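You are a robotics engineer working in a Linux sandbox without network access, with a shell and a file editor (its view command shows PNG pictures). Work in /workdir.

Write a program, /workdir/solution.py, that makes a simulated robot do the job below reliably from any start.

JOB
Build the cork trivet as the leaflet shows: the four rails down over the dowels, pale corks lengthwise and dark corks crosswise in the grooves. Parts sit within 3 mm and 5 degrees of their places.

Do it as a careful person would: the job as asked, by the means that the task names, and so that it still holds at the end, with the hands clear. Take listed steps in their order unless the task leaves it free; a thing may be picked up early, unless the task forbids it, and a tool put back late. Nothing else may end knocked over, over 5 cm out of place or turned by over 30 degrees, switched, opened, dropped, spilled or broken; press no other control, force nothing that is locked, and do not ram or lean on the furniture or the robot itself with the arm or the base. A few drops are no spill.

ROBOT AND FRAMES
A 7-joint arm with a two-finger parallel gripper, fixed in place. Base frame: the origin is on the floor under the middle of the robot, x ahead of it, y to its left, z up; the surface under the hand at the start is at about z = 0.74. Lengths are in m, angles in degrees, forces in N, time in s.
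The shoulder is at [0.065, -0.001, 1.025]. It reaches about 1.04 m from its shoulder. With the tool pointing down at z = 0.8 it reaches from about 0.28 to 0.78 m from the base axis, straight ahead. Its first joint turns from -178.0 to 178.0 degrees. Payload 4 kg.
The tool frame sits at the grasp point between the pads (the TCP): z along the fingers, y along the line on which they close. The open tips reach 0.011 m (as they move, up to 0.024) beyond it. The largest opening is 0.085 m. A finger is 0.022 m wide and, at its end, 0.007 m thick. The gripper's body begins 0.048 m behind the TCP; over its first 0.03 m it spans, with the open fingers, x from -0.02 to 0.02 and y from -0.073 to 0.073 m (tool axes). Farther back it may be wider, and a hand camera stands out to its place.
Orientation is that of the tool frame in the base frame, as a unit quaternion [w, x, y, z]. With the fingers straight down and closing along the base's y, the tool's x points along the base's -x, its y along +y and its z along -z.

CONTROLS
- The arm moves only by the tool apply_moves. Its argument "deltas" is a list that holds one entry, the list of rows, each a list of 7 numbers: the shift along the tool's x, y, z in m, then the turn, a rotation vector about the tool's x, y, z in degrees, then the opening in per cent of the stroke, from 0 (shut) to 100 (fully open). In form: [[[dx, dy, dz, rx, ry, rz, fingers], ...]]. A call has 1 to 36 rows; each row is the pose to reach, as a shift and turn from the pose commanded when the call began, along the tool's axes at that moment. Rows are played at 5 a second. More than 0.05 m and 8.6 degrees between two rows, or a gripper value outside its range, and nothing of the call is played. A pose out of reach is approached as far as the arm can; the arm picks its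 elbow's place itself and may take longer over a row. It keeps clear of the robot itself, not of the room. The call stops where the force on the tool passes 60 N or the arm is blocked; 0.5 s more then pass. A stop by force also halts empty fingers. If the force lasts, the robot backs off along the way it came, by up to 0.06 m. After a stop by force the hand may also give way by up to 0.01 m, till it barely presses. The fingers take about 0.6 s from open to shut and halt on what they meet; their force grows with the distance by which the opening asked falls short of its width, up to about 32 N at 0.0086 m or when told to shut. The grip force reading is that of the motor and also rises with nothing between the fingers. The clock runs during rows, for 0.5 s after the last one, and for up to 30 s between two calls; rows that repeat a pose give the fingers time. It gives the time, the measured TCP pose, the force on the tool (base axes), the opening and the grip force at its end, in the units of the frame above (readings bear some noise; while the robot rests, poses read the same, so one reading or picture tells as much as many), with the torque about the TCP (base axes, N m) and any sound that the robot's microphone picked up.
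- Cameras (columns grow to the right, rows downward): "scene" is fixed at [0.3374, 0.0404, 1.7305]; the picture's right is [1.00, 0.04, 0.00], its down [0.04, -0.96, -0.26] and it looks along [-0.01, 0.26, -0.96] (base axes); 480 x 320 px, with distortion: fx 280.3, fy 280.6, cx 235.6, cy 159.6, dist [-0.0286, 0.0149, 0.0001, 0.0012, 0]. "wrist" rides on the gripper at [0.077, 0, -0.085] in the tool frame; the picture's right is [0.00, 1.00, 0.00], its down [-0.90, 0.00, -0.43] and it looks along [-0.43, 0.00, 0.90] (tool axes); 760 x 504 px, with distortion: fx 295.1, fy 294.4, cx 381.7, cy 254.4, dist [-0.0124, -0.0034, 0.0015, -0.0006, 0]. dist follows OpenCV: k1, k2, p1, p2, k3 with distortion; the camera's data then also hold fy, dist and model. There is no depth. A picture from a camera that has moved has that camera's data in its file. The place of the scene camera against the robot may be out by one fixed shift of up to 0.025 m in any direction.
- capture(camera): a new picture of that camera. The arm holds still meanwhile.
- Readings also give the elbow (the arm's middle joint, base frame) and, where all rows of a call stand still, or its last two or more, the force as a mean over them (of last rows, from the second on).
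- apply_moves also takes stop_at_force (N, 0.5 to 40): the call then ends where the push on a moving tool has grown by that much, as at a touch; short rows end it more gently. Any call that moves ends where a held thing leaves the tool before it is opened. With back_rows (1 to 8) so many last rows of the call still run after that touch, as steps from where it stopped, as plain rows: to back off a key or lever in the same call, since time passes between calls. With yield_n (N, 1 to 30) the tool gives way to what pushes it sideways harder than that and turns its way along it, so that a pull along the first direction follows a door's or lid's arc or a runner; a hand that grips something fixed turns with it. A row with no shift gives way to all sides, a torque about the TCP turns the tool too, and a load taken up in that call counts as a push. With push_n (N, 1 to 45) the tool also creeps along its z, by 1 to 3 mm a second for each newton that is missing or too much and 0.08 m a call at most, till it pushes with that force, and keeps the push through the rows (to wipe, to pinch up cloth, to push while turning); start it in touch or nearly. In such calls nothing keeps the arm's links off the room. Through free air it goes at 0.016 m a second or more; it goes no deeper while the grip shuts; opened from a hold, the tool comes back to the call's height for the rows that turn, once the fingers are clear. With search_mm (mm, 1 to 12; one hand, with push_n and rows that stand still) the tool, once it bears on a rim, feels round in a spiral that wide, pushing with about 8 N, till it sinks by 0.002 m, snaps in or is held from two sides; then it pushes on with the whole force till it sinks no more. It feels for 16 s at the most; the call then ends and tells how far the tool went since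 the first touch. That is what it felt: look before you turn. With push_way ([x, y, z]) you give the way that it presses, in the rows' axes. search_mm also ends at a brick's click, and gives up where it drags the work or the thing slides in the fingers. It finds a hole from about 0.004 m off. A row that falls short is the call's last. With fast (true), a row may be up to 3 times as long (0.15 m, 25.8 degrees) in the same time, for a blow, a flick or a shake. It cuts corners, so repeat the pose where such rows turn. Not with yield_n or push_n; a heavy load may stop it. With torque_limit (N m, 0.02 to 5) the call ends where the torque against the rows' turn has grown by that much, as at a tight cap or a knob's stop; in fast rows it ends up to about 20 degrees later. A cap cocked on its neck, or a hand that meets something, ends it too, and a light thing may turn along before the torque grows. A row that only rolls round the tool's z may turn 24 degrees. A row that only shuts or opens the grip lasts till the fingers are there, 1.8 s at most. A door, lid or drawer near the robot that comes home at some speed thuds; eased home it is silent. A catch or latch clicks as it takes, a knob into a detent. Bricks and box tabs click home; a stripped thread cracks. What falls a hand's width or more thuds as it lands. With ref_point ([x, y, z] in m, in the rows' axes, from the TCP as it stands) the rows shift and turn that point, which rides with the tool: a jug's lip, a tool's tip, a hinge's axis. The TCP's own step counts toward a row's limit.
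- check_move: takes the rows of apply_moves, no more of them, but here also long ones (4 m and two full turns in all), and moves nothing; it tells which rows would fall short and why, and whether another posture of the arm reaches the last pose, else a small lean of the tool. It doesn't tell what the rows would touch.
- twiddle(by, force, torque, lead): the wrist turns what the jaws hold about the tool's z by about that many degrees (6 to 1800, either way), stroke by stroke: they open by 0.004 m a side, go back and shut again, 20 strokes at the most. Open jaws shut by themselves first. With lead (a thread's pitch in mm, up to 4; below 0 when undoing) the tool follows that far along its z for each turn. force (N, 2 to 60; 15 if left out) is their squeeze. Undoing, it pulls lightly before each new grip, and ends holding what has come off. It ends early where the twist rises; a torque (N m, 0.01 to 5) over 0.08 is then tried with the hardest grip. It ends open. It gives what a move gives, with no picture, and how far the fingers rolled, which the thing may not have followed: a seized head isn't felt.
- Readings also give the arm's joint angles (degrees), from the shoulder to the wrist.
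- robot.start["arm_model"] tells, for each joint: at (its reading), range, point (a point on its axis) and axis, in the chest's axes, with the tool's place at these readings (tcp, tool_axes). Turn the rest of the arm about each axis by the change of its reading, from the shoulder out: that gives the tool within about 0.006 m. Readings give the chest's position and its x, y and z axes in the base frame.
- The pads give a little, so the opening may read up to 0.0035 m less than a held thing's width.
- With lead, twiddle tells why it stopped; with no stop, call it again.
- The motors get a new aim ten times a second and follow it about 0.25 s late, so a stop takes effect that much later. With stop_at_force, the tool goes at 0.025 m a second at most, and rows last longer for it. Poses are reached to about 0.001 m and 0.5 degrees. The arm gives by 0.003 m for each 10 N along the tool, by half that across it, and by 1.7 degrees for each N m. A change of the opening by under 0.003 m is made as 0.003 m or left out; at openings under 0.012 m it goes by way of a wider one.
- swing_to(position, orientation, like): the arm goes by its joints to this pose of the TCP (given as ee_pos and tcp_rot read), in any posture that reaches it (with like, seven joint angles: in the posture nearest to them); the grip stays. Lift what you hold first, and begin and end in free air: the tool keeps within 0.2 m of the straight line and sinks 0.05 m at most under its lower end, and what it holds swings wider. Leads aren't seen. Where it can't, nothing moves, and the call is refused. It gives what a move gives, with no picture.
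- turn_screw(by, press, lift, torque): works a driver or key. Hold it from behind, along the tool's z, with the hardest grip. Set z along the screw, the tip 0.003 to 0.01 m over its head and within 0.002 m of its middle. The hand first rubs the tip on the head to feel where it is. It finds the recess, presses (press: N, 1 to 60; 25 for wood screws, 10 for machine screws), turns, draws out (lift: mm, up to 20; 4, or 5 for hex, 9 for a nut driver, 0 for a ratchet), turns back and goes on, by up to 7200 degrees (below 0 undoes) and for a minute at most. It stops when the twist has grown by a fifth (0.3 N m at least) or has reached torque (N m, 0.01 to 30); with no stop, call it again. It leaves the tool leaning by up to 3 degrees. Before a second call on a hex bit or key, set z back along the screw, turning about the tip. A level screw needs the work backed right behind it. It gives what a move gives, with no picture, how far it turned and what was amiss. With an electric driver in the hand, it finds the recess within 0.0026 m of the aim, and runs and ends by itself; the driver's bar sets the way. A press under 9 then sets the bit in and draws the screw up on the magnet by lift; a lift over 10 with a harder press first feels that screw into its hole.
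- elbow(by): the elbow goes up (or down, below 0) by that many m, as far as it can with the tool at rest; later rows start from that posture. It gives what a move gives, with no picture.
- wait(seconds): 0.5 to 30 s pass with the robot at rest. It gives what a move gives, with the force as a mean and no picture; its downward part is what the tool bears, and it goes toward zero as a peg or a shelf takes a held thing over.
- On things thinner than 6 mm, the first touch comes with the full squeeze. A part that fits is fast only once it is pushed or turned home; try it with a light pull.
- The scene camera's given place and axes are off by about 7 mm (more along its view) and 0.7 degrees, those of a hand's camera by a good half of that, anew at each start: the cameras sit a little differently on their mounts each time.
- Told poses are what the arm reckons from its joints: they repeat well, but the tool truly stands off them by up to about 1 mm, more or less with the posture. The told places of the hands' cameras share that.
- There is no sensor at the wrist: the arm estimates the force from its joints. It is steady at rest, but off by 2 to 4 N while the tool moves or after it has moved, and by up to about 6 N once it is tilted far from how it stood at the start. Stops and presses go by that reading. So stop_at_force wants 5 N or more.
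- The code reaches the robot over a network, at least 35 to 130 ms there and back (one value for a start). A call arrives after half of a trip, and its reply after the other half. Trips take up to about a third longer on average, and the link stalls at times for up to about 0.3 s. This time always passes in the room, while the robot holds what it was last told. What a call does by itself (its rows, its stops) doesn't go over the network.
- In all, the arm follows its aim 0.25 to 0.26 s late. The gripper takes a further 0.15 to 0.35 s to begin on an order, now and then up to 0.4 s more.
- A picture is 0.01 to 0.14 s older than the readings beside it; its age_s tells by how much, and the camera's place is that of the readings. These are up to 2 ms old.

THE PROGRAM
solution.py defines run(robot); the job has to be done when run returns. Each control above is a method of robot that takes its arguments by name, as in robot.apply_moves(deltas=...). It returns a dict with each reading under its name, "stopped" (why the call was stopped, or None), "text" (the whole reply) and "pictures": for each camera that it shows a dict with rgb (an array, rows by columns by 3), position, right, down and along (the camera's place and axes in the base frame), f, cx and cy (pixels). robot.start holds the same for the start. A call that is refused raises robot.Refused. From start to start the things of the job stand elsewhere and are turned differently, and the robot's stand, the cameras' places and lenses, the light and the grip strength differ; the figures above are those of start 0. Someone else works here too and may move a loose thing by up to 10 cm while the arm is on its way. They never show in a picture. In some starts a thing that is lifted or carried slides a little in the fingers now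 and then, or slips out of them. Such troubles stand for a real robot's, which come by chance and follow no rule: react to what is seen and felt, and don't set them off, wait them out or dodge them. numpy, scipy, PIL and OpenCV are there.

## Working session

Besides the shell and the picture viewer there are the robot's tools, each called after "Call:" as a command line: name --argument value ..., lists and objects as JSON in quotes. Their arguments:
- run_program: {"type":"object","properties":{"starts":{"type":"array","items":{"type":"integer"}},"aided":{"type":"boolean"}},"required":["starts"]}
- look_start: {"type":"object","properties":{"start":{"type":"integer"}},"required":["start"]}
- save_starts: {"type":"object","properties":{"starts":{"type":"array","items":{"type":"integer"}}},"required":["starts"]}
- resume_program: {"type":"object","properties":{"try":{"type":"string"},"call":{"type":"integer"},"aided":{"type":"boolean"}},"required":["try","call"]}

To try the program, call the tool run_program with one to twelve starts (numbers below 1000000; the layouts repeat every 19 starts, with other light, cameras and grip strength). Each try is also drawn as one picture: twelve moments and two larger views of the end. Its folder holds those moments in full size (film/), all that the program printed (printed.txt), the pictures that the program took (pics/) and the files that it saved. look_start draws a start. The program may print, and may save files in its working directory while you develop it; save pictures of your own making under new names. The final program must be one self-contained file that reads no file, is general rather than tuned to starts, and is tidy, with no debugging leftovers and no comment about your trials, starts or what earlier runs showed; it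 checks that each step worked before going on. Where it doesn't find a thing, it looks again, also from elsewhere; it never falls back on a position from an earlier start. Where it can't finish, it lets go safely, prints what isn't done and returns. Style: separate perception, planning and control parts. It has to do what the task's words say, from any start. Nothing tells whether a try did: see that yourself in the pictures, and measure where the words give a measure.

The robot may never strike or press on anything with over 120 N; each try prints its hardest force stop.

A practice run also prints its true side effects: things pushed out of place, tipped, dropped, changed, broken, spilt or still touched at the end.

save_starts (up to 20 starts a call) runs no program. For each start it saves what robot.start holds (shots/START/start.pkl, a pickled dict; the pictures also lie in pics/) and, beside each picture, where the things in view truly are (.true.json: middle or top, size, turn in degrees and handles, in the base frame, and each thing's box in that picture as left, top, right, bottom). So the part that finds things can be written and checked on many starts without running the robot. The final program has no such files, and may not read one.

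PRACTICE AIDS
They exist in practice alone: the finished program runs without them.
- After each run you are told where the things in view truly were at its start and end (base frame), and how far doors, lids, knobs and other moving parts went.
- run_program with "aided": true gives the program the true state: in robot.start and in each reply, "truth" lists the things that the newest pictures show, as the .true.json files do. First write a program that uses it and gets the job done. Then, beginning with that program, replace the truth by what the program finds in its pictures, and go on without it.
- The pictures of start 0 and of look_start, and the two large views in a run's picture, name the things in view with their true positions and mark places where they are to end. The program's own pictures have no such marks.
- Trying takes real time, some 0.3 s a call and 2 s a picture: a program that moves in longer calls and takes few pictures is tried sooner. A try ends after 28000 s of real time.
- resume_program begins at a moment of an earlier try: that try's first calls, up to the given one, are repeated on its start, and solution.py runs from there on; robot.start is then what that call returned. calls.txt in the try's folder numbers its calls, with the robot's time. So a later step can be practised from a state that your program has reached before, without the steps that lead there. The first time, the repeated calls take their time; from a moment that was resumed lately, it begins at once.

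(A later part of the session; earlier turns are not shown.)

View /workdir/v/a.png

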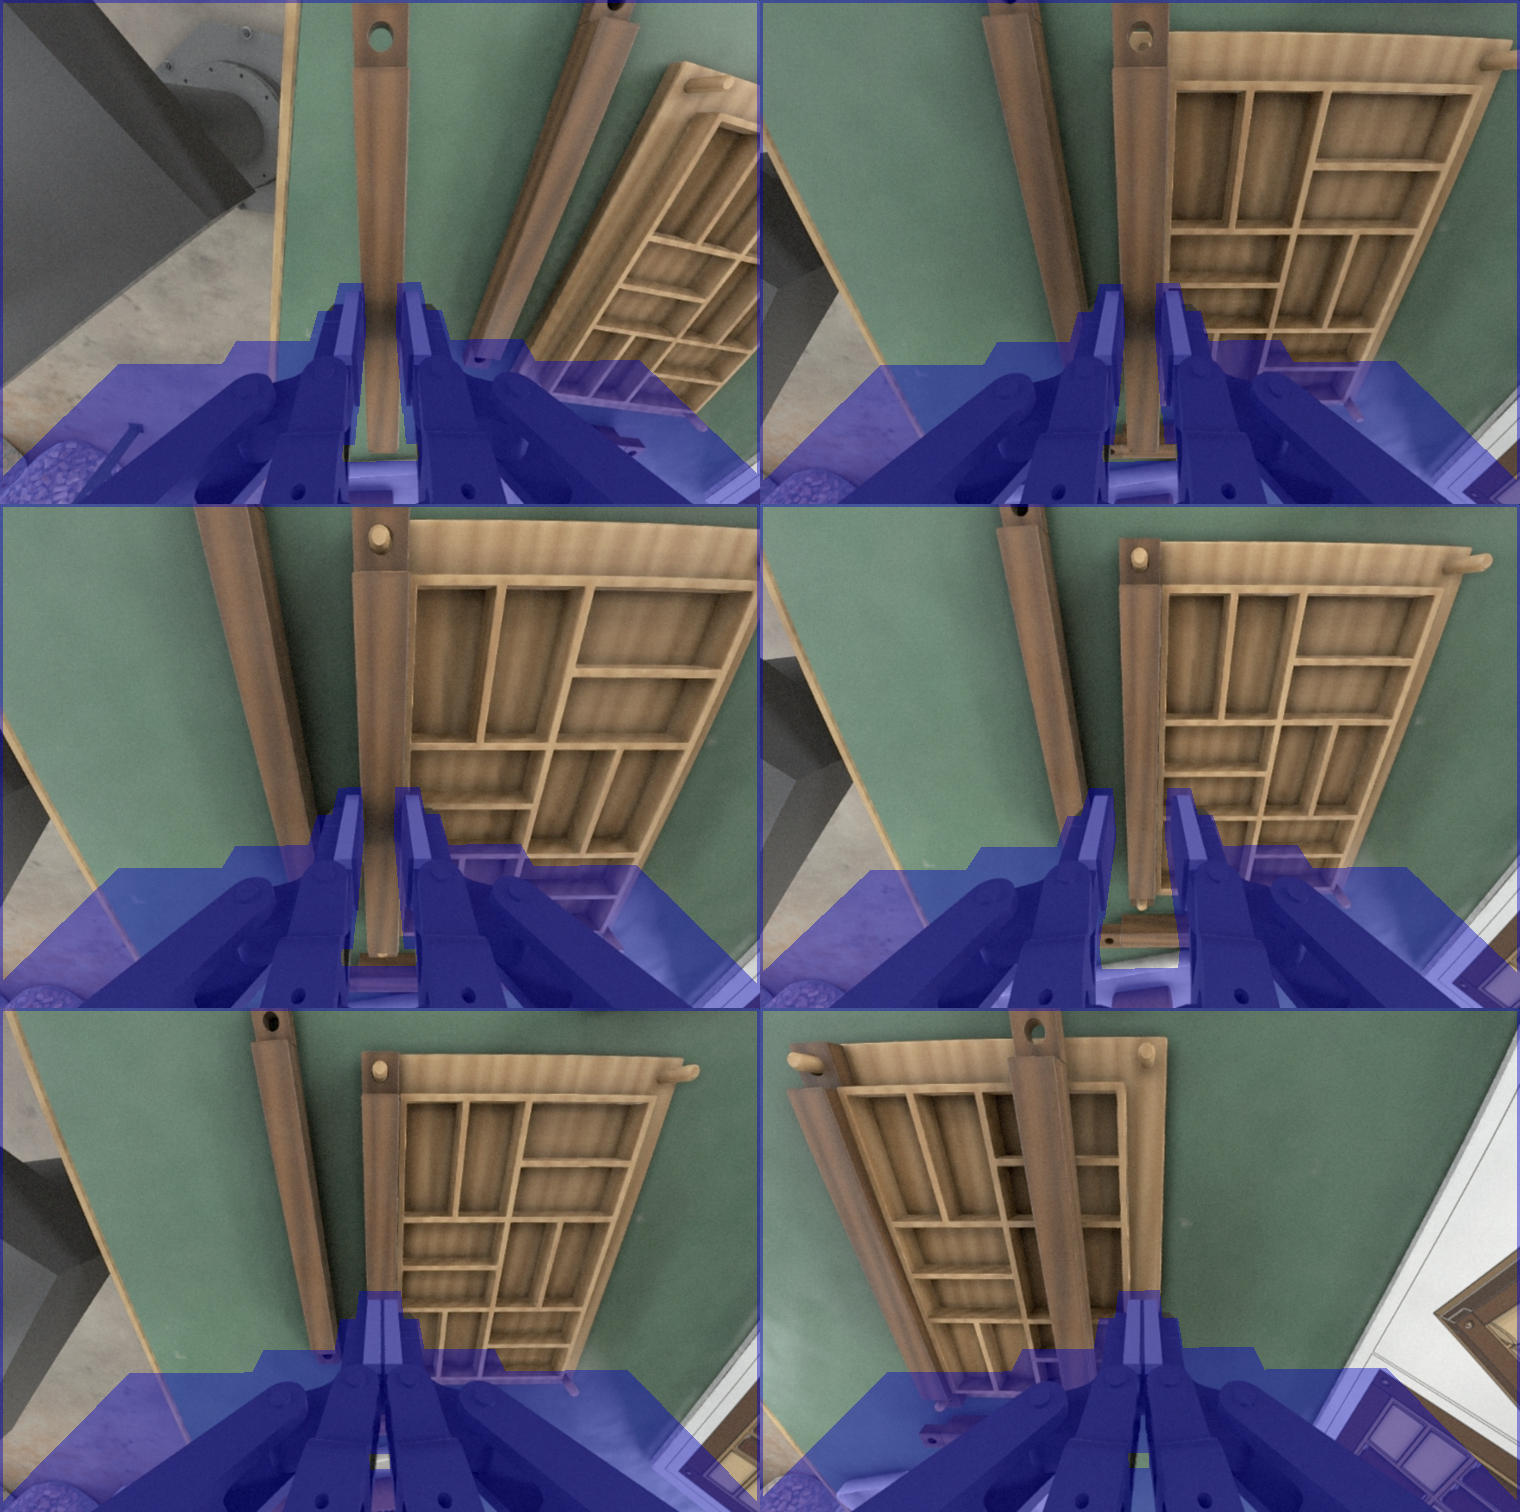

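View /workdir/v/b.png

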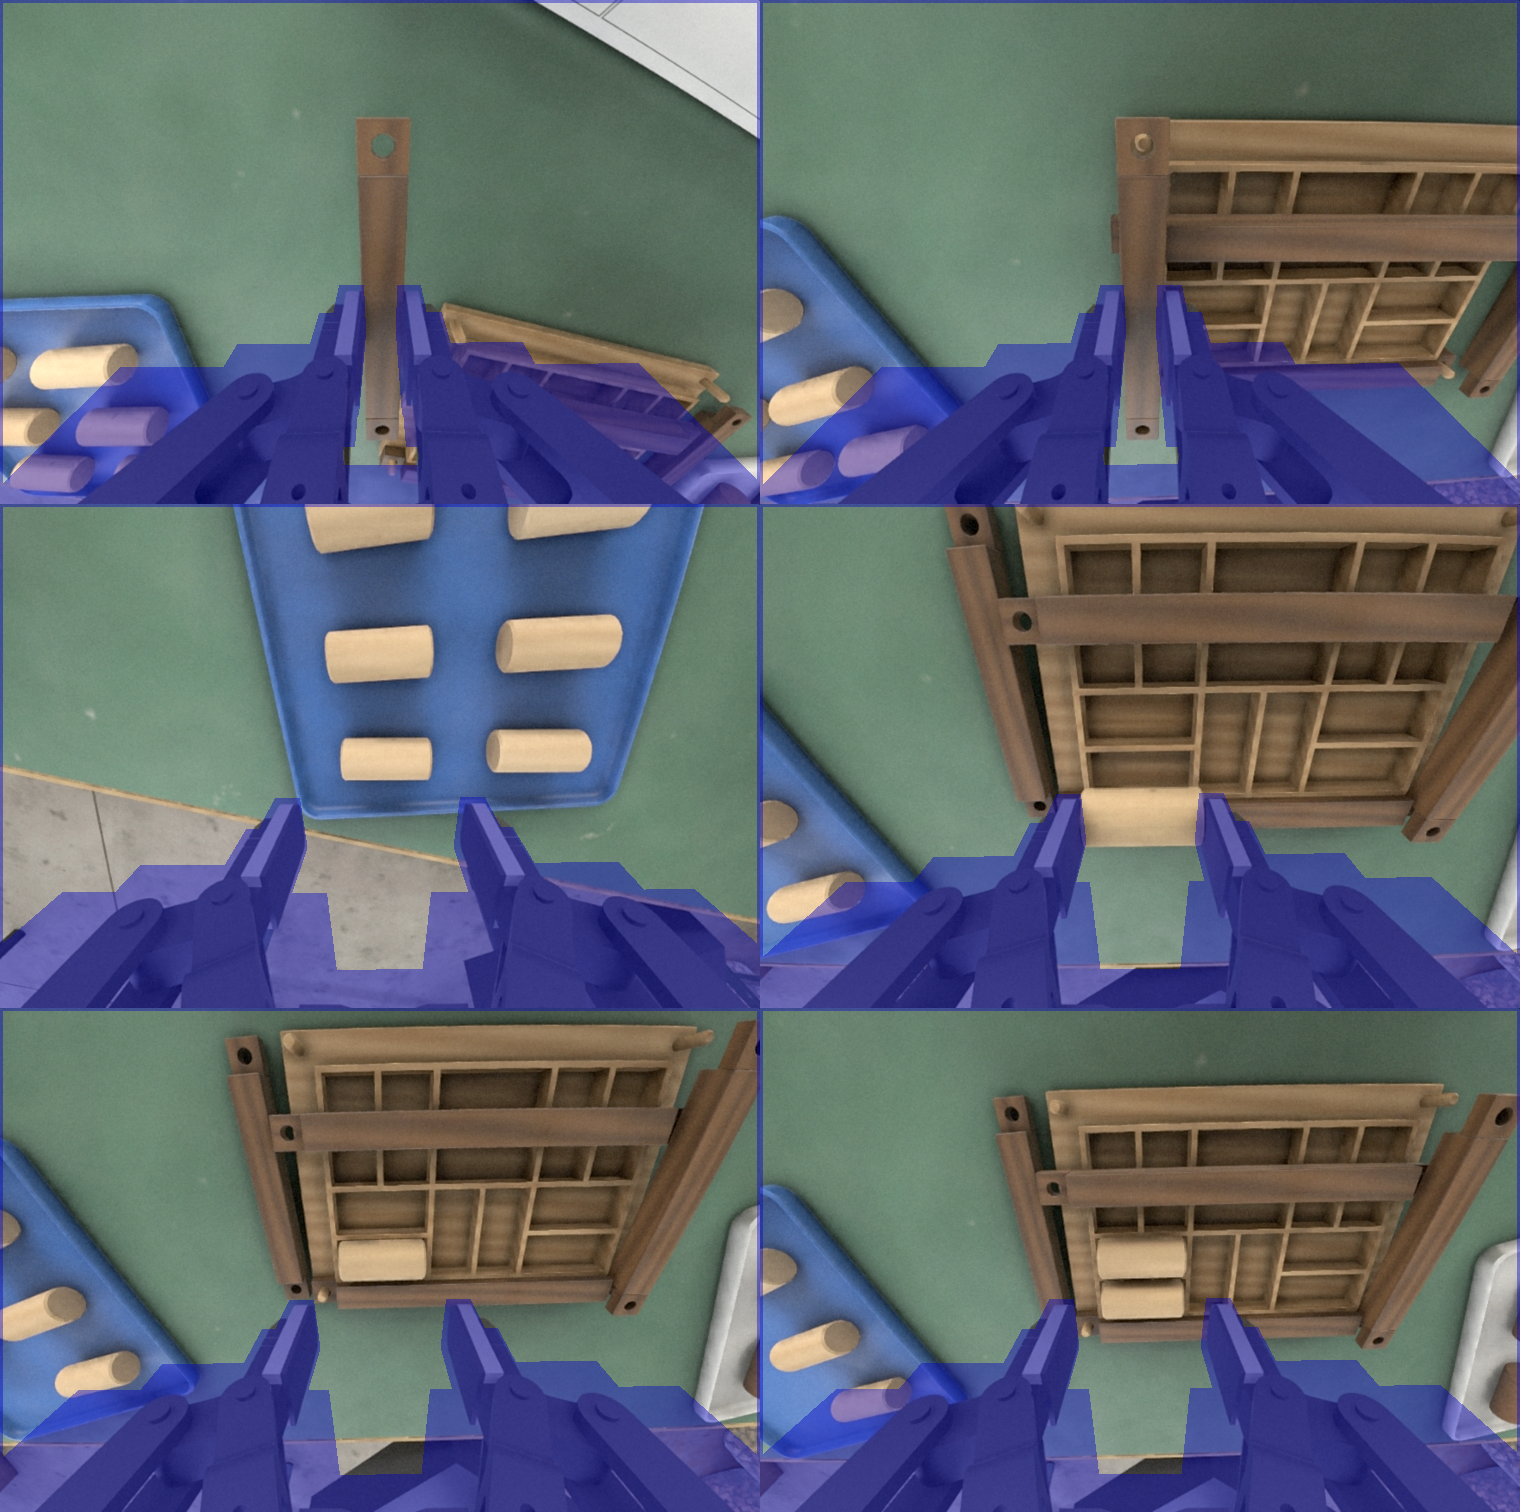

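```bash
cd /workdir && ls -la . src dev runs && cat src/00_head.py src/10_geometry.py
```

```text
.:
total 72
drwxr-xr-x  9 agent agent  4096 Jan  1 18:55 .
drwxr-xr-x 22 root  root   4096 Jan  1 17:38 ..
drwxr-xr-x  2 agent agent  4096 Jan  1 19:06 dev
drwxr-xr-x  2 agent agent  4096 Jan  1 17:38 pics
drwxr-xr-x  7 agent agent  4096 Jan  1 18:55 runs
drwxr-xr-x 21 agent agent  4096 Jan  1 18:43 shots
-rw-r--r--  1 agent agent 36747 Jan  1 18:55 solution.py
drwxr-xr-x  2 agent agent  4096 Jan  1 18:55 src
drwxr-xr-x  3 agent agent  4096 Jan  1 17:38 start0
drwxr-xr-x  2 agent agent  4096 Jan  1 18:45 v

dev:
total 44
drwxr-xr-x 2 agent agent 4096 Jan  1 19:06 .
drwxr-xr-x 9 agent agent 4096 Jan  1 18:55 ..
-rw-r--r-- 1 agent agent 1092 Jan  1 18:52 col.py
-rw-r--r-- 1 agent agent 5215 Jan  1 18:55 exp1.py
-rw-r--r-- 1 agent agent 6072 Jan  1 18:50 geo.py
-rw-r--r-- 1 agent agent 1291 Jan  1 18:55 hooks.py
-rw-r--r-- 1 agent agent 1950 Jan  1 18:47 lib0.py
-rw-r--r-- 1 agent agent 2788 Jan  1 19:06 off.py
-rw-r--r-- 1 agent agent  358 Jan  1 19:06 t1.py

runs:
total 28
drwxr-xr-x 7 agent agent 4096 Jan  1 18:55 .
drwxr-xr-x 9 agent agent 4096 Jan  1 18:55 ..
drwxr-xr-x 3 agent agent 4096 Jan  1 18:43 002_start1
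drwxr-xr-x 4 agent agent 4096 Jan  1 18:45 003_start3
drwxr-xr-x 4 agent agent 4096 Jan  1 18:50 004_start0
drwxr-xr-x 4 agent agent 4096 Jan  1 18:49 004_start3
drwxr-xr-x 4 agent agent 4096 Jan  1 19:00 005_start0

src:
total 44
drwxr-xr-x 2 agent agent  4096 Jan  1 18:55 .
drwxr-xr-x 9 agent agent  4096 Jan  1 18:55 ..
-rw-r--r-- 1 agent agent   470 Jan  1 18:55 00_head.py
-rw-r--r-- 1 agent agent 11408 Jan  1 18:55 10_geometry.py
-rw-r--r-- 1 agent agent 11772 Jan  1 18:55 20_perception.py
-rw-r--r-- 1 agent agent  3747 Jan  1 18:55 30_planning.py
-rw-r--r-- 1 agent agent  2844 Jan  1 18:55 40_control.py
"""Builds the cork trivet in the leaflet's order: long rails, short rails, pale corks, dark corks.

Parts: geometry (frames and the shapes of the kit), perception (model fits in the hand camera's
pictures), planning (reach, clearance, grasps), control (arm moves) and the job itself.
Lengths are in metres, angles in degrees.
"""
import itertools
import math
from dataclasses import dataclass

import cv2
import numpy as np
from scipy.spatial.transform import Rotation


# ======================================================================================
# Geometry
# ======================================================================================

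UP = np.array([0.0, 0.0, 1.0])
TABLE_Z = 0.74

PITCH = 0.0554                   # of the squares that hold two grooves each
RIB = 0.003
PLATE_HALF = (0.1014, 0.0737)
PLATE_TOP, RIB_TOP, DOWEL_TOP = 0.006, 0.018, 0.024
RAIL_SIDE = 0.016
HOLE_RADIUS = 0.0035
CORK_RADIUS, CORK_LENGTH = 0.012, 0.049


def unit(v):
    return v / np.maximum(np.linalg.norm(v, axis=-1, keepdims=True), 1e-12)


def wrap(angle, period=360.0):
    return (angle + period / 2) % period - period / 2


def bearing(v):
    return math.degrees(math.atan2(v[1], v[0]))


def direction(angle):
    return np.array([math.cos(math.radians(angle)), math.sin(math.radians(angle)), 0.0])


def turn(rotvec):
    return Rotation.from_rotvec(np.radians(rotvec)).as_matrix()


class Pose:
    """A rigid frame: p is its origin, the columns of R are its axes."""

    def __init__(self, p=(0, 0, 0), R=None):
        self.p = np.array(p, float)
        self.R = np.eye(3) if R is None else np.array(R, float)

    @staticmethod
    def flat(p, yaw):
        return Pose(p, turn((0, 0, yaw)))

    def __matmul__(self, other):
        return Pose(self.R @ other.p + self.p, self.R @ other.R)

    def inverse(self):
        return Pose(-self.R.T @ self.p, self.R.T)

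    def out(self, points):
        return np.asarray(points) @ self.R.T + self.p

    def into(self, points):
        return (np.asarray(points) - self.p) @ self.R

    def shifted(self, by):
        return Pose(self.p + by, self.R)

    def nudged(self, step):
        """Moved along (m) and about (degrees) its own axes."""
        return self @ Pose(step[:3], turn(step[3:]))

    def step_to(self, other):
        local = self.inverse() @ other
        return np.r_[local.p, Rotation.from_matrix(local.R).as_rotvec(degrees=True)]

    @property
    def yaw(self):
        return bearing(self.R[:, 0])


@dataclass
class Edges:
    """Points on edges, the way that each edge runs, and the way off the surface it bounds."""
    points: np.ndarray
    along: np.ndarray
    off: np.ndarray

    def __getitem__(self, keep):
        return Edges(self.points[keep], self.along[keep], self.off[keep])

    def __len__(self):
        return len(self.points)

    @staticmethod
    def line(a, b, off, spacing=0.004, inset=0.002):
        a, b = np.array(a, float), np.array(b, float)
        length = np.linalg.norm(b - a)
        along = (b - a) / length
        at = np.linspace(inset, length - inset, max(2, int(length / spacing)))
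        return Edges(a + at[:, None] * along, np.tile(along, (len(at), 1)),
                     np.tile(np.array(off, float), (len(at), 1)))

    @staticmethod
    def join(parts):
        return Edges(*(np.concatenate([getattr(e, name) for e in parts])
                       for name in ("points", "along", "off")))


class Box:
    def __init__(self, low, high):
        self.low, self.high = np.minimum(low, high), np.maximum(low, high)
        self.corners = np.array(list(itertools.product(*zip(self.low, self.high))))

    def distance(self, points):
        beyond = np.maximum(self.low - points, points - self.high)
        return np.linalg.norm(np.maximum(beyond, 0), axis=-1) + np.minimum(beyond.max(-1), 0)

    def entry(self, eye, rays):
        """How far along each ray it is met; infinite for a miss."""
        rays = np.where(np.abs(rays) < 1e-9, 1e-9, rays)
        a, b = (self.low - eye) / rays, (self.high - eye) / rays
        near, far = np.minimum(a, b).max(-1), np.maximum(a, b).min(-1)
        return np.where((near < far) & (far > 0), near, np.inf)

    def outline(self, eye):
        parts, ends = [], (self.low, self.high)
        for k, side_i, side_j in itertools.product(range(3), (0, 1), (0, 1)):
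            i, j = (k + 1) % 3, (k + 2) % 3
            a, b, off = self.low.copy(), self.high.copy(), np.zeros(3)
            a[i] = b[i] = ends[side_i][i]
            a[j] = b[j] = ends[side_j][j]
            off[i], off[j] = 2 * side_i - 1, 2 * side_j - 1
            facing = (eye - a) * off > 0
            if facing[i] != facing[j]:
                short = b[k] - a[k] < 0.02
                parts.append(Edges.line(a, b, unit(off), 0.002 if short else 0.004))
        return Edges.join(parts)


class Cylinder:
    """Centred on the origin, with its axis along x."""

    def __init__(self, radius, length):
        self.radius, self.half = radius, length / 2
        angles = np.linspace(0, 2 * np.pi, 36, endpoint=False)
        self.spokes = np.c_[0 * angles, np.cos(angles), np.sin(angles)]
        self.corners = np.concatenate(
            [self.spokes * radius + (end, 0, 0) for end in (-self.half, self.half)])

    def distance(self, points):
        beyond = np.stack([np.abs(points[..., 0]) - self.half,
                           np.linalg.norm(points[..., 1:], axis=-1) - self.radius], -1)
        return np.linalg.norm(np.maximum(beyond, 0), axis=-1) + np.minimum(beyond.max(-1), 0)

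    def entry(self, eye, rays):
        rays = np.where(np.abs(rays) < 1e-9, 1e-9, rays)
        a, b = (rays[..., 1:] ** 2).sum(-1), rays[..., 1:] @ eye[1:]
        square = b * b - a * (eye[1:] @ eye[1:] - self.radius ** 2)
        root = np.sqrt(np.maximum(square, 0))
        cap_a, cap_b = (-self.half - eye[0]) / rays[..., 0], (self.half - eye[0]) / rays[..., 0]
        near = np.maximum((-b - root) / a, np.minimum(cap_a, cap_b))
        far = np.minimum((-b + root) / a, np.maximum(cap_a, cap_b))
        return np.where((square > 0) & (near < far) & (far > 0), near, np.inf)

    def outline(self, eye):
        parts, axis = [], np.array([1.0, 0, 0])
        graze = math.acos(min(1.0, self.radius / max(np.linalg.norm(eye[1:]), 1e-9)))
        for angle in math.atan2(eye[2], eye[1]) + np.array([-graze, graze]):
            spoke = np.array([0, math.cos(angle), math.sin(angle)])
            parts.append(Edges.line(spoke * self.radius - axis * self.half,
                                    spoke * self.radius + axis * self.half, spoke, 0.002, 0.003))
        for end in (-1, 1):
            rim = self.spokes * self.radius + end * self.half * axis
            lit = ((eye - rim) * self.spokes).sum(1)
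            keep = ((lit > 0) != (end * eye[0] > self.half)) & (np.abs(lit) > 0.3 * np.abs(lit).max())
            parts.append(Edges(rim, np.cross(axis, self.spokes), unit(self.spokes + end * axis))[keep])
        return Edges.join(parts)


class Shape:
    """A kind of thing, made of boxes and cylinders in its own frame (x along it, z up)."""

    def __init__(self, name, material, solids):
        self.name, self.material, self.solids = name, material, solids
        corners = np.concatenate([solid.corners for solid in solids])
        self.length = np.ptp(corners[:, 0])
        self.width = np.ptp(corners[:, 1])

    def distance(self, points):
        return np.min([solid.distance(points) for solid in self.solids], axis=0)

    def entry(self, eye, rays):
        return np.min([solid.entry(eye, rays) for solid in self.solids], axis=0)

    def outline(self, eye):
        edges = Edges.join([solid.outline(eye) for solid in self.solids])
        if len(self.solids) == 1:
            return edges
        aside = unit(np.cross(edges.points - eye, edges.along))
        aside *= np.sign((aside * edges.off).sum(1))[:, None]
        return edges[np.isinf(self.entry(eye, edges.points + 0.0004 * aside - eye))]


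def rail_shape(name, half_length, tab_side):
    """A square bar with half-lapped ends; tab_side is -1 for low tabs and 1 for high ones."""
    h = RAIL_SIDE / 2
    body = half_length - RAIL_SIDE
    shape = Shape(name, "rail", [Box((-half_length, -h, 0), (half_length, h, tab_side * h)),
                                 Box((-body, -h, 0), (body, h, -tab_side * h))])
    shape.tab_side, shape.hole_x = tab_side, half_length - h
    return shape


LONG_RAIL = rail_shape("long rail", PLATE_HALF[0], -1)
SHORT_RAIL = rail_shape("short rail", PLATE_HALF[1], 1)
PALE_CORK = Shape("pale cork", "pale", [Cylinder(CORK_RADIUS, CORK_LENGTH)])
DARK_CORK = Shape("dark cork", "dark", [Cylinder(CORK_RADIUS, CORK_LENGTH)])
RAILS, CORKS = (LONG_RAIL, SHORT_RAIL), (PALE_CORK, DARK_CORK)

WALL_HALF = (1.5 * PITCH + RIB / 2, PITCH + RIB / 2)
BOARD = Shape("board", "board", [
    Box((-PLATE_HALF[0], -PLATE_HALF[1], 0), (*PLATE_HALF, PLATE_TOP)),
    Box((-WALL_HALF[0], -WALL_HALF[1], PLATE_TOP), (*WALL_HALF, RIB_TOP))])


@dataclass(eq=False)
class Thing:
    shape: Shape
    pose: Pose

    def distance(self, points):
        return self.shape.distance(self.pose.into(points))

    def entry(self, eye, rays):
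        return self.shape.entry(self.pose.into(eye), rays @ self.pose.R)


def trivet_seats():
    """The place of each part in the board's frame, in the leaflet's order."""
    rail_z = PLATE_TOP + RAIL_SIDE / 2
    seats = [Thing(LONG_RAIL, Pose((0, side * SHORT_RAIL.hole_x, rail_z))) for side in (-1, 1)]
    seats += [Thing(SHORT_RAIL, Pose.flat((side * LONG_RAIL.hole_x, 0, rail_z), 90)) for side in (-1, 1)]
    for shape, parity, yaw in ((PALE_CORK, 0, 0), (DARK_CORK, 1, 90)):
        for i, j, side in itertools.product(range(3), range(2), (-1, 1)):
            if (i + j) % 2 == parity:
                square = Pose.flat(((i - 1) * PITCH, (j - 0.5) * PITCH, PLATE_TOP + CORK_RADIUS), yaw)
                seats.append(Thing(shape, square @ Pose((0, side * PITCH / 4, 0))))
    return seats


SEATS = trivet_seats()
GROOVES = [seat for seat in SEATS if seat.shape in CORKS]
GROOVE_HALF = ((PITCH - RIB) / 2, (PITCH / 2 - RIB) / 2)


def rib_edges():
    """The rims of the twelve grooves, where the light rib tops end."""
    parts, (a, b) = [], GROOVE_HALF
    for groove, side in itertools.product(GROOVES, (-1, 1)):
        rim = Pose((*groove.pose.p[:2], RIB_TOP), groove.pose.R)
        parts.append(Edges.line(*rim.out([(-a, side * b, 0), (a, side * b, 0)]), -side * rim.R[:, 1], 0.007, 0.005))
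        parts.append(Edges.line(*rim.out([(side * a, -b, 0), (side * a, b, 0)]), -side * rim.R[:, 0], 0.007, 0.004))
    return Edges.join(parts)


RIB_EDGES = rib_edges()

CAMERA_AT = np.array([0.077, 0.0, -0.085])      # in the tool frame
CAMERA_SLANT = 25.5
MAX_OPENING = 0.085
PAD_HALF, PAD_THICK = 0.011, 0.007


def tip_reach(opening):
    """How far the finger tips stand beyond the TCP: they swing out as they close."""
    return 0.024 - 0.057 * (1 - math.sqrt(1 - ((opening / 2 - 0.006) / 0.057) ** 2))


def finger_boxes(opening):
    """Pads and links of both fingers, in the tool frame."""
    tip, y = tip_reach(opening), opening / 2
    return [box for side in (-1, 1) for box in (
        Box((-PAD_HALF, side * y, tip - 0.038), (PAD_HALF, side * (y + PAD_THICK), tip)),
        Box((-0.008, side * y, tip - 0.05), (0.008, side * (y + 0.013), tip - 0.014)),
        Box((-0.014, side * (y + 0.004), tip - 0.06), (0.014, side * (y + 0.032), tip - 0.036)),
        Box((-0.02, side * min(y + 0.004, 0.012), -0.08), (0.02, side * (0.058 + 0.35 * y), tip - 0.05)))]


PALM = Box((-0.02, -0.045, -0.08), (0.02, 0.045, -0.048))
HAND_BOXES = [PALM,
              Box((-0.06, -0.045, -0.15), (0.045, 0.045, -0.08)),
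              Box((0.055, -0.02, -0.125), (0.11, 0.02, -0.072)),
              Box((-0.047, -0.05, -0.31), (0.085, 0.05, -0.13))]
```

```bash
cd /workdir && cat src/20_perception.py
```

```text
# ======================================================================================
# Perception
# ======================================================================================

TABLE_TINT = (-0.28, 0.20)       # ln(R/G) and ln(G/B) of the green table under neutral light


def ramp(value, zero, one):
    return np.clip((value - zero) / (one - zero), 0, 1)


def likeness(material, rgb):
    """How much balanced colours look like a material, from 0 to 1."""
    log = np.log(np.maximum(rgb, 0) + 4)
    red, yellow, light = log[..., 0] - log[..., 1], log[..., 1] - log[..., 2], rgb[..., 1]
    hue = red - yellow
    if material == "table":
        return ramp(red, -0.08, -0.16) * ramp(yellow, 0.0, 0.08)
    if material == "paper":
        return ramp(np.abs(red) + np.abs(yellow), 0.2, 0.12) * ramp(light, 110, 140)
    wood = ramp(red, 0.03, 0.12) * ramp(yellow, 0.02, 0.1)
    if material == "wood":
        return wood
    if material == "board":
        return wood * ramp(hue, -0.05, -0.11)
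    if material == "pale":
        return wood * ramp(yellow, 0.1, 0.18) * ramp(hue, -0.02, -0.08)
    return wood * ramp(hue, -0.13, -0.06) * ramp(light, 160, 130)


class View:
    """A picture of the hand camera, with its colours balanced on the green table."""

    def __init__(self, picture, tool, opening, mount, gains=None):
        self.picture, self.tool, self.opening = picture, tool, opening
        u, _, vt = np.linalg.svd(np.stack([picture[k] for k in ("right", "down", "along")], 1))
        self.told = Pose(picture["position"], u @ vt)
        self.camera = self.told @ mount
        raw = np.asarray(picture["rgb"], np.float32)
        self.gains = self.balance(raw) if gains is None else gains
        self.rgb = cv2.GaussianBlur(raw * self.gains, (0, 0), 0.7)
        self.soft = cv2.GaussianBlur(self.rgb, (0, 0), 1.1)
        self.height, self.width = raw.shape[:2]
        self.clear = self.hand_free()

    @staticmethod
    def balance(raw):
        soft = cv2.GaussianBlur(raw, (0, 0), 2)
        green = soft[(soft[..., 1] > 1.15 * soft[..., 0]) & (soft[..., 1] > 1.05 * soft[..., 2])]
        if len(green) < 5000:
            return np.ones(3, np.float32)
        wanted = 105 * np.exp([TABLE_TINT[0], 0, -TABLE_TINT[1]])
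        return ((wanted - 4) / np.median(green, axis=0)).astype(np.float32)

    def hand_free(self):
        """1 where the hand does not hide the scene."""
        mask = np.ones((self.height, self.width), np.uint8)
        for box in finger_boxes(self.opening) + [PALM]:
            pixels = self.project(self.tool.out(box.corners))
            cv2.fillConvexPoly(mask, cv2.convexHull(np.clip(pixels, -5000, 5000).astype(np.int32)), 0)
        return cv2.erode(mask, np.ones((7, 7), np.uint8), borderValue=0).astype(np.float32)

    def project(self, points, camera=None):
        local = (camera or self.camera).into(points)
        depth = np.maximum(local[..., 2], 1e-3)
        x, y = local[..., 0] / depth, local[..., 1] / depth
        k1, k2, p1, p2, k3 = self.picture["dist"]
        r2 = np.minimum(x * x + y * y, 4.0)
        radial = 1 + r2 * (k1 + r2 * (k2 + r2 * k3))
        far = x * x + y * y > 4.0
        xd = np.where(far, x, x * radial + 2 * p1 * x * y + p2 * (r2 + 2 * x * x))
        yd = np.where(far, y, y * radial + p1 * (r2 + 2 * y * y) + 2 * p2 * x * y)
        return np.stack([self.picture["f"] * xd + self.picture["cx"],
                         self.picture["fy"] * yd + self.picture["cy"]], -1)

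    @staticmethod
    def sample(image, pixels):
        """Bilinear samples at an array (rows, columns, 2) of pixel positions."""
        return cv2.remap(image, np.clip(pixels, -1e4, 1e4).astype(np.float32), None, cv2.INTER_LINEAR,
                         borderMode=cv2.BORDER_CONSTANT)

    def sees(self, points, others=()):
        """Which points lie in the picture, hidden neither by the hand nor by other things."""
        seen = self.sample(self.clear, self.project(points)[None])[0] > 0.99
        for other in others:
            seen &= other.entry(self.camera.p, points - self.camera.p) > 0.995
        return seen


@dataclass
class Matches:
    """Model points paired with picture edges: pixels on these edges and their normals."""
    view: View
    points: np.ndarray
    pixels: np.ndarray
    normals: np.ndarray
    sought: int

    def misses(self, pose, camera=None):
        return ((self.view.project(pose.out(self.points), camera) - self.pixels) * self.normals).sum(1)


def match_edges(view, pose, edges, material, reach, others=()):
    """Looks across each visible edge, `reach` metres either way, for the place where the material ends."""
    edges = edges[view.sees(pose.out(edges.points), others)] if len(edges) else edges
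    if len(edges) == 0:
        return Matches(view, np.zeros((0, 3)), np.zeros((0, 2)), np.zeros((0, 2)), 0)
    pixels = view.project(pose.out(edges.points))
    along = unit(view.project(pose.out(edges.points + 1e-4 * edges.along)) - pixels)
    normals = along[:, ::-1] * (1, -1)
    outward = view.project(pose.out(edges.points + 1e-4 * edges.off)) - pixels
    normals *= np.where((normals * outward).sum(1) < 0, -1, 1)[:, None]
    span = max(2.0, reach * view.picture["f"] / np.linalg.norm(pose.out(edges.points.mean(0)) - view.camera.p))
    count = int(2 * span) + 8
    offsets = np.arange(-count, count + 1) * 0.5
    grid = pixels[:, None] + offsets[None, :, None] * normals[:, None]
    profile = np.mean([view.sample(view.rgb, grid + k * along[:, None]) for k in (-2, -1, 0, 1, 2)], axis=0)

    def band(values, first, last):
        """Means over a stretch of the profile, given in half pixels from each candidate place."""
        return np.mean([values[:, 8 + k:values.shape[1] - 8 + k] for k in range(first, last + 1)], axis=0)

    change = band(profile, -2, -1) - band(profile, 1, 2)
    if material == "rib":
        strength = change[..., 0] + change[..., 1]
        score = ramp(strength, 0, 60) ** 0.5 * likeness("board", band(profile, -4, -2))
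    else:
        contrast = np.stack([change.mean(-1), 1.5 * (change[..., 0] - change[..., 1]), change[..., 1] - change[..., 2]], -1)
        strength = np.linalg.norm(contrast, axis=-1)
        inside, outside = band(profile, -7, -3), band(profile, 3, 7)
        score = likeness(material, inside) * (1.0 - 0.75 * likeness(material, outside)) * ramp(strength, 1, 16) ** 0.7
    offsets = offsets[8:-8]
    peak = (strength >= np.roll(strength, 1, 1)) & (strength >= np.roll(strength, -1, 1))
    peak[:, [0, -1]] = False
    score = score * peak * (view.sample(view.clear, grid)[:, 8:-8] > 0.99)
    best = np.clip((score * np.exp(-0.35 * (offsets / span) ** 2)).argmax(1), 1, len(offsets) - 2)
    rows = np.arange(len(best))
    before, at, after = (strength[rows, best + k] for k in (-1, 0, 1))
    shift = offsets[best] + 0.25 * np.clip((before - after) / np.minimum(before - 2 * at + after, -1e-6), -2, 2)
    found = score[rows, best] > 0.15
    return Matches(view, edges.points[found], (pixels + shift[:, None] * normals)[found], normals[found], len(edges))


def solve(misses, sigmas, scale, start=None, rounds=4):
    """Robust Gauss-Newton over parameters whose prior is zero with the given sigmas."""
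    sigmas = np.asarray(sigmas, float)
    x = np.zeros(len(sigmas)) if start is None else start / sigmas
    probes = np.diag(np.minimum(1e-3, 1e-5 / sigmas))
    for _ in range(rounds):
        r = misses(x * sigmas)
        J = np.stack([(misses((x + probe) * sigmas) - r) / probe.sum() for probe in probes], 1)
        weighted = J.T / (scale ** 2 + r ** 2) * 0.25
        x = x - np.linalg.solve(weighted @ J + np.eye(len(x)), weighted @ r + x)
    return x * sigmas


@dataclass
class Fit:
    pose: Pose
    support: float      # the share of the visible edges that the pictures confirm
    matches: list

    @property
    def sought(self):
        return sum(m.sought for m in self.matches)


def fit_edges(find_matches, guess, sigmas, reach, prior=None):
    """Moves a guessed pose, by ever narrower searches, till its edges lie on those in the pictures."""
    prior, pose = prior or guess, guess
    reaches = [max(reach * 0.6 ** k, 0.001) for k in range(12) if k < 2 or reach * 0.6 ** (k - 2) > 0.001]
    for reach in reaches:
        matches = find_matches(pose, reach)
        if sum(len(m.points) for m in matches) < 12:
            return Fit(pose, 0.0, matches)
        pose = prior.nudged(solve(lambda step: np.concatenate([m.misses(prior.nudged(step)) for m in matches]),
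                                  sigmas, max(0.5, reach * 300), prior.step_to(pose)))
    close = sum((np.abs(m.misses(pose)) < 1.0).sum() for m in matches)
    return Fit(pose, close / sum(m.sought for m in matches), matches)


def part_edges(shape, eye):
    """A part's outline as seen from a point in its frame; for a rail, the rims of its holes too."""
    parts = [shape.outline(eye)]
    if shape in RAILS:
        angles = np.linspace(0, 2 * np.pi, 12, endpoint=False)
        spokes = np.c_[np.cos(angles), np.sin(angles), 0 * angles]
        faces = sorted((0, shape.tab_side * RAIL_SIDE / 2))
        if not faces[0] - 0.02 < eye[2] < faces[1] + 0.02:
            for end in (-1, 1):
                rim = spokes * HOLE_RADIUS + (end * shape.hole_x, 0, faces[int(eye[2] > 0)])
                parts.append(Edges(rim, np.cross(UP, spokes), -spokes)[shape.entry(eye, rim - eye) > 0.999])
    return Edges.join(parts)


def fit_part(views, shape, guess, sigmas, reach, others=(), prior=None):
    def find_matches(pose, reach):
        return [match_edges(view, pose, part_edges(shape, pose.into(view.camera.p)), shape.material, reach, others)
                for view in views]
    return fit_edges(find_matches, guess, sigmas, reach, prior)


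def fit_board(view, guess, sigmas, reach, seated=(), others=()):
    """Fits the groove rims and the plate's outline, with the seated parts' outlines where they cover these."""
    def find_matches(pose, reach):
        eye = pose.into(view.camera.p)
        parts = [Thing(seat.shape, pose @ seat.pose) for seat in seated]
        matches = [match_edges(view, pose, RIB_EDGES, "rib", reach, parts + list(others))]
        rails = [seat for seat in seated if seat.shape in RAILS]
        bodies = [Thing(BOARD, Pose())] + rails
        for body in bodies:
            edges = body.shape.outline(body.pose.into(eye))
            edges = Edges(body.pose.out(edges.points), edges.along @ body.pose.R.T, edges.off @ body.pose.R.T)
            aside = unit(np.cross(edges.points - eye, edges.along))
            aside *= np.sign((aside * edges.off).sum(1))[:, None]
            rays = edges.points + 0.0005 * aside - eye
            edges = edges[np.isinf(np.min([b.entry(eye, rays) for b in bodies], axis=0))]
            matches.append(match_edges(view, pose, edges, "wood", reach,
                                       [p for p in parts if p.shape in CORKS] + list(others)))
        return matches
    return fit_edges(find_matches, guess, sigmas, reach)


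def calibrate(fits, board, mount):
    """The camera's true place on its mount and the board's pose, from fits in views from all round."""
    matches = [m for fit in fits for m in fit.matches]
    level = Pose.flat((*board.p[:2], TABLE_Z), board.yaw)

    def misses(x):
        mounted, pose = Pose().nudged(x[:6]), level.nudged(x[6:])
        return np.concatenate([m.misses(pose, m.view.told @ mounted) for m in matches])

    sigmas = [0.01] * 3 + [1.0] * 3 + [0.05, 0.05, 0.0005, 1e-3, 1e-3, 10.0]
    x = np.r_[Pose().step_to(mount), np.zeros(6)]
    for scale in (5.0, 2.0, 0.7):
        x = solve(misses, sigmas, scale, x, 5)
    return Pose().nudged(x[:6]), level.nudged(x[6:]), float(np.median(np.abs(misses(x))))
```

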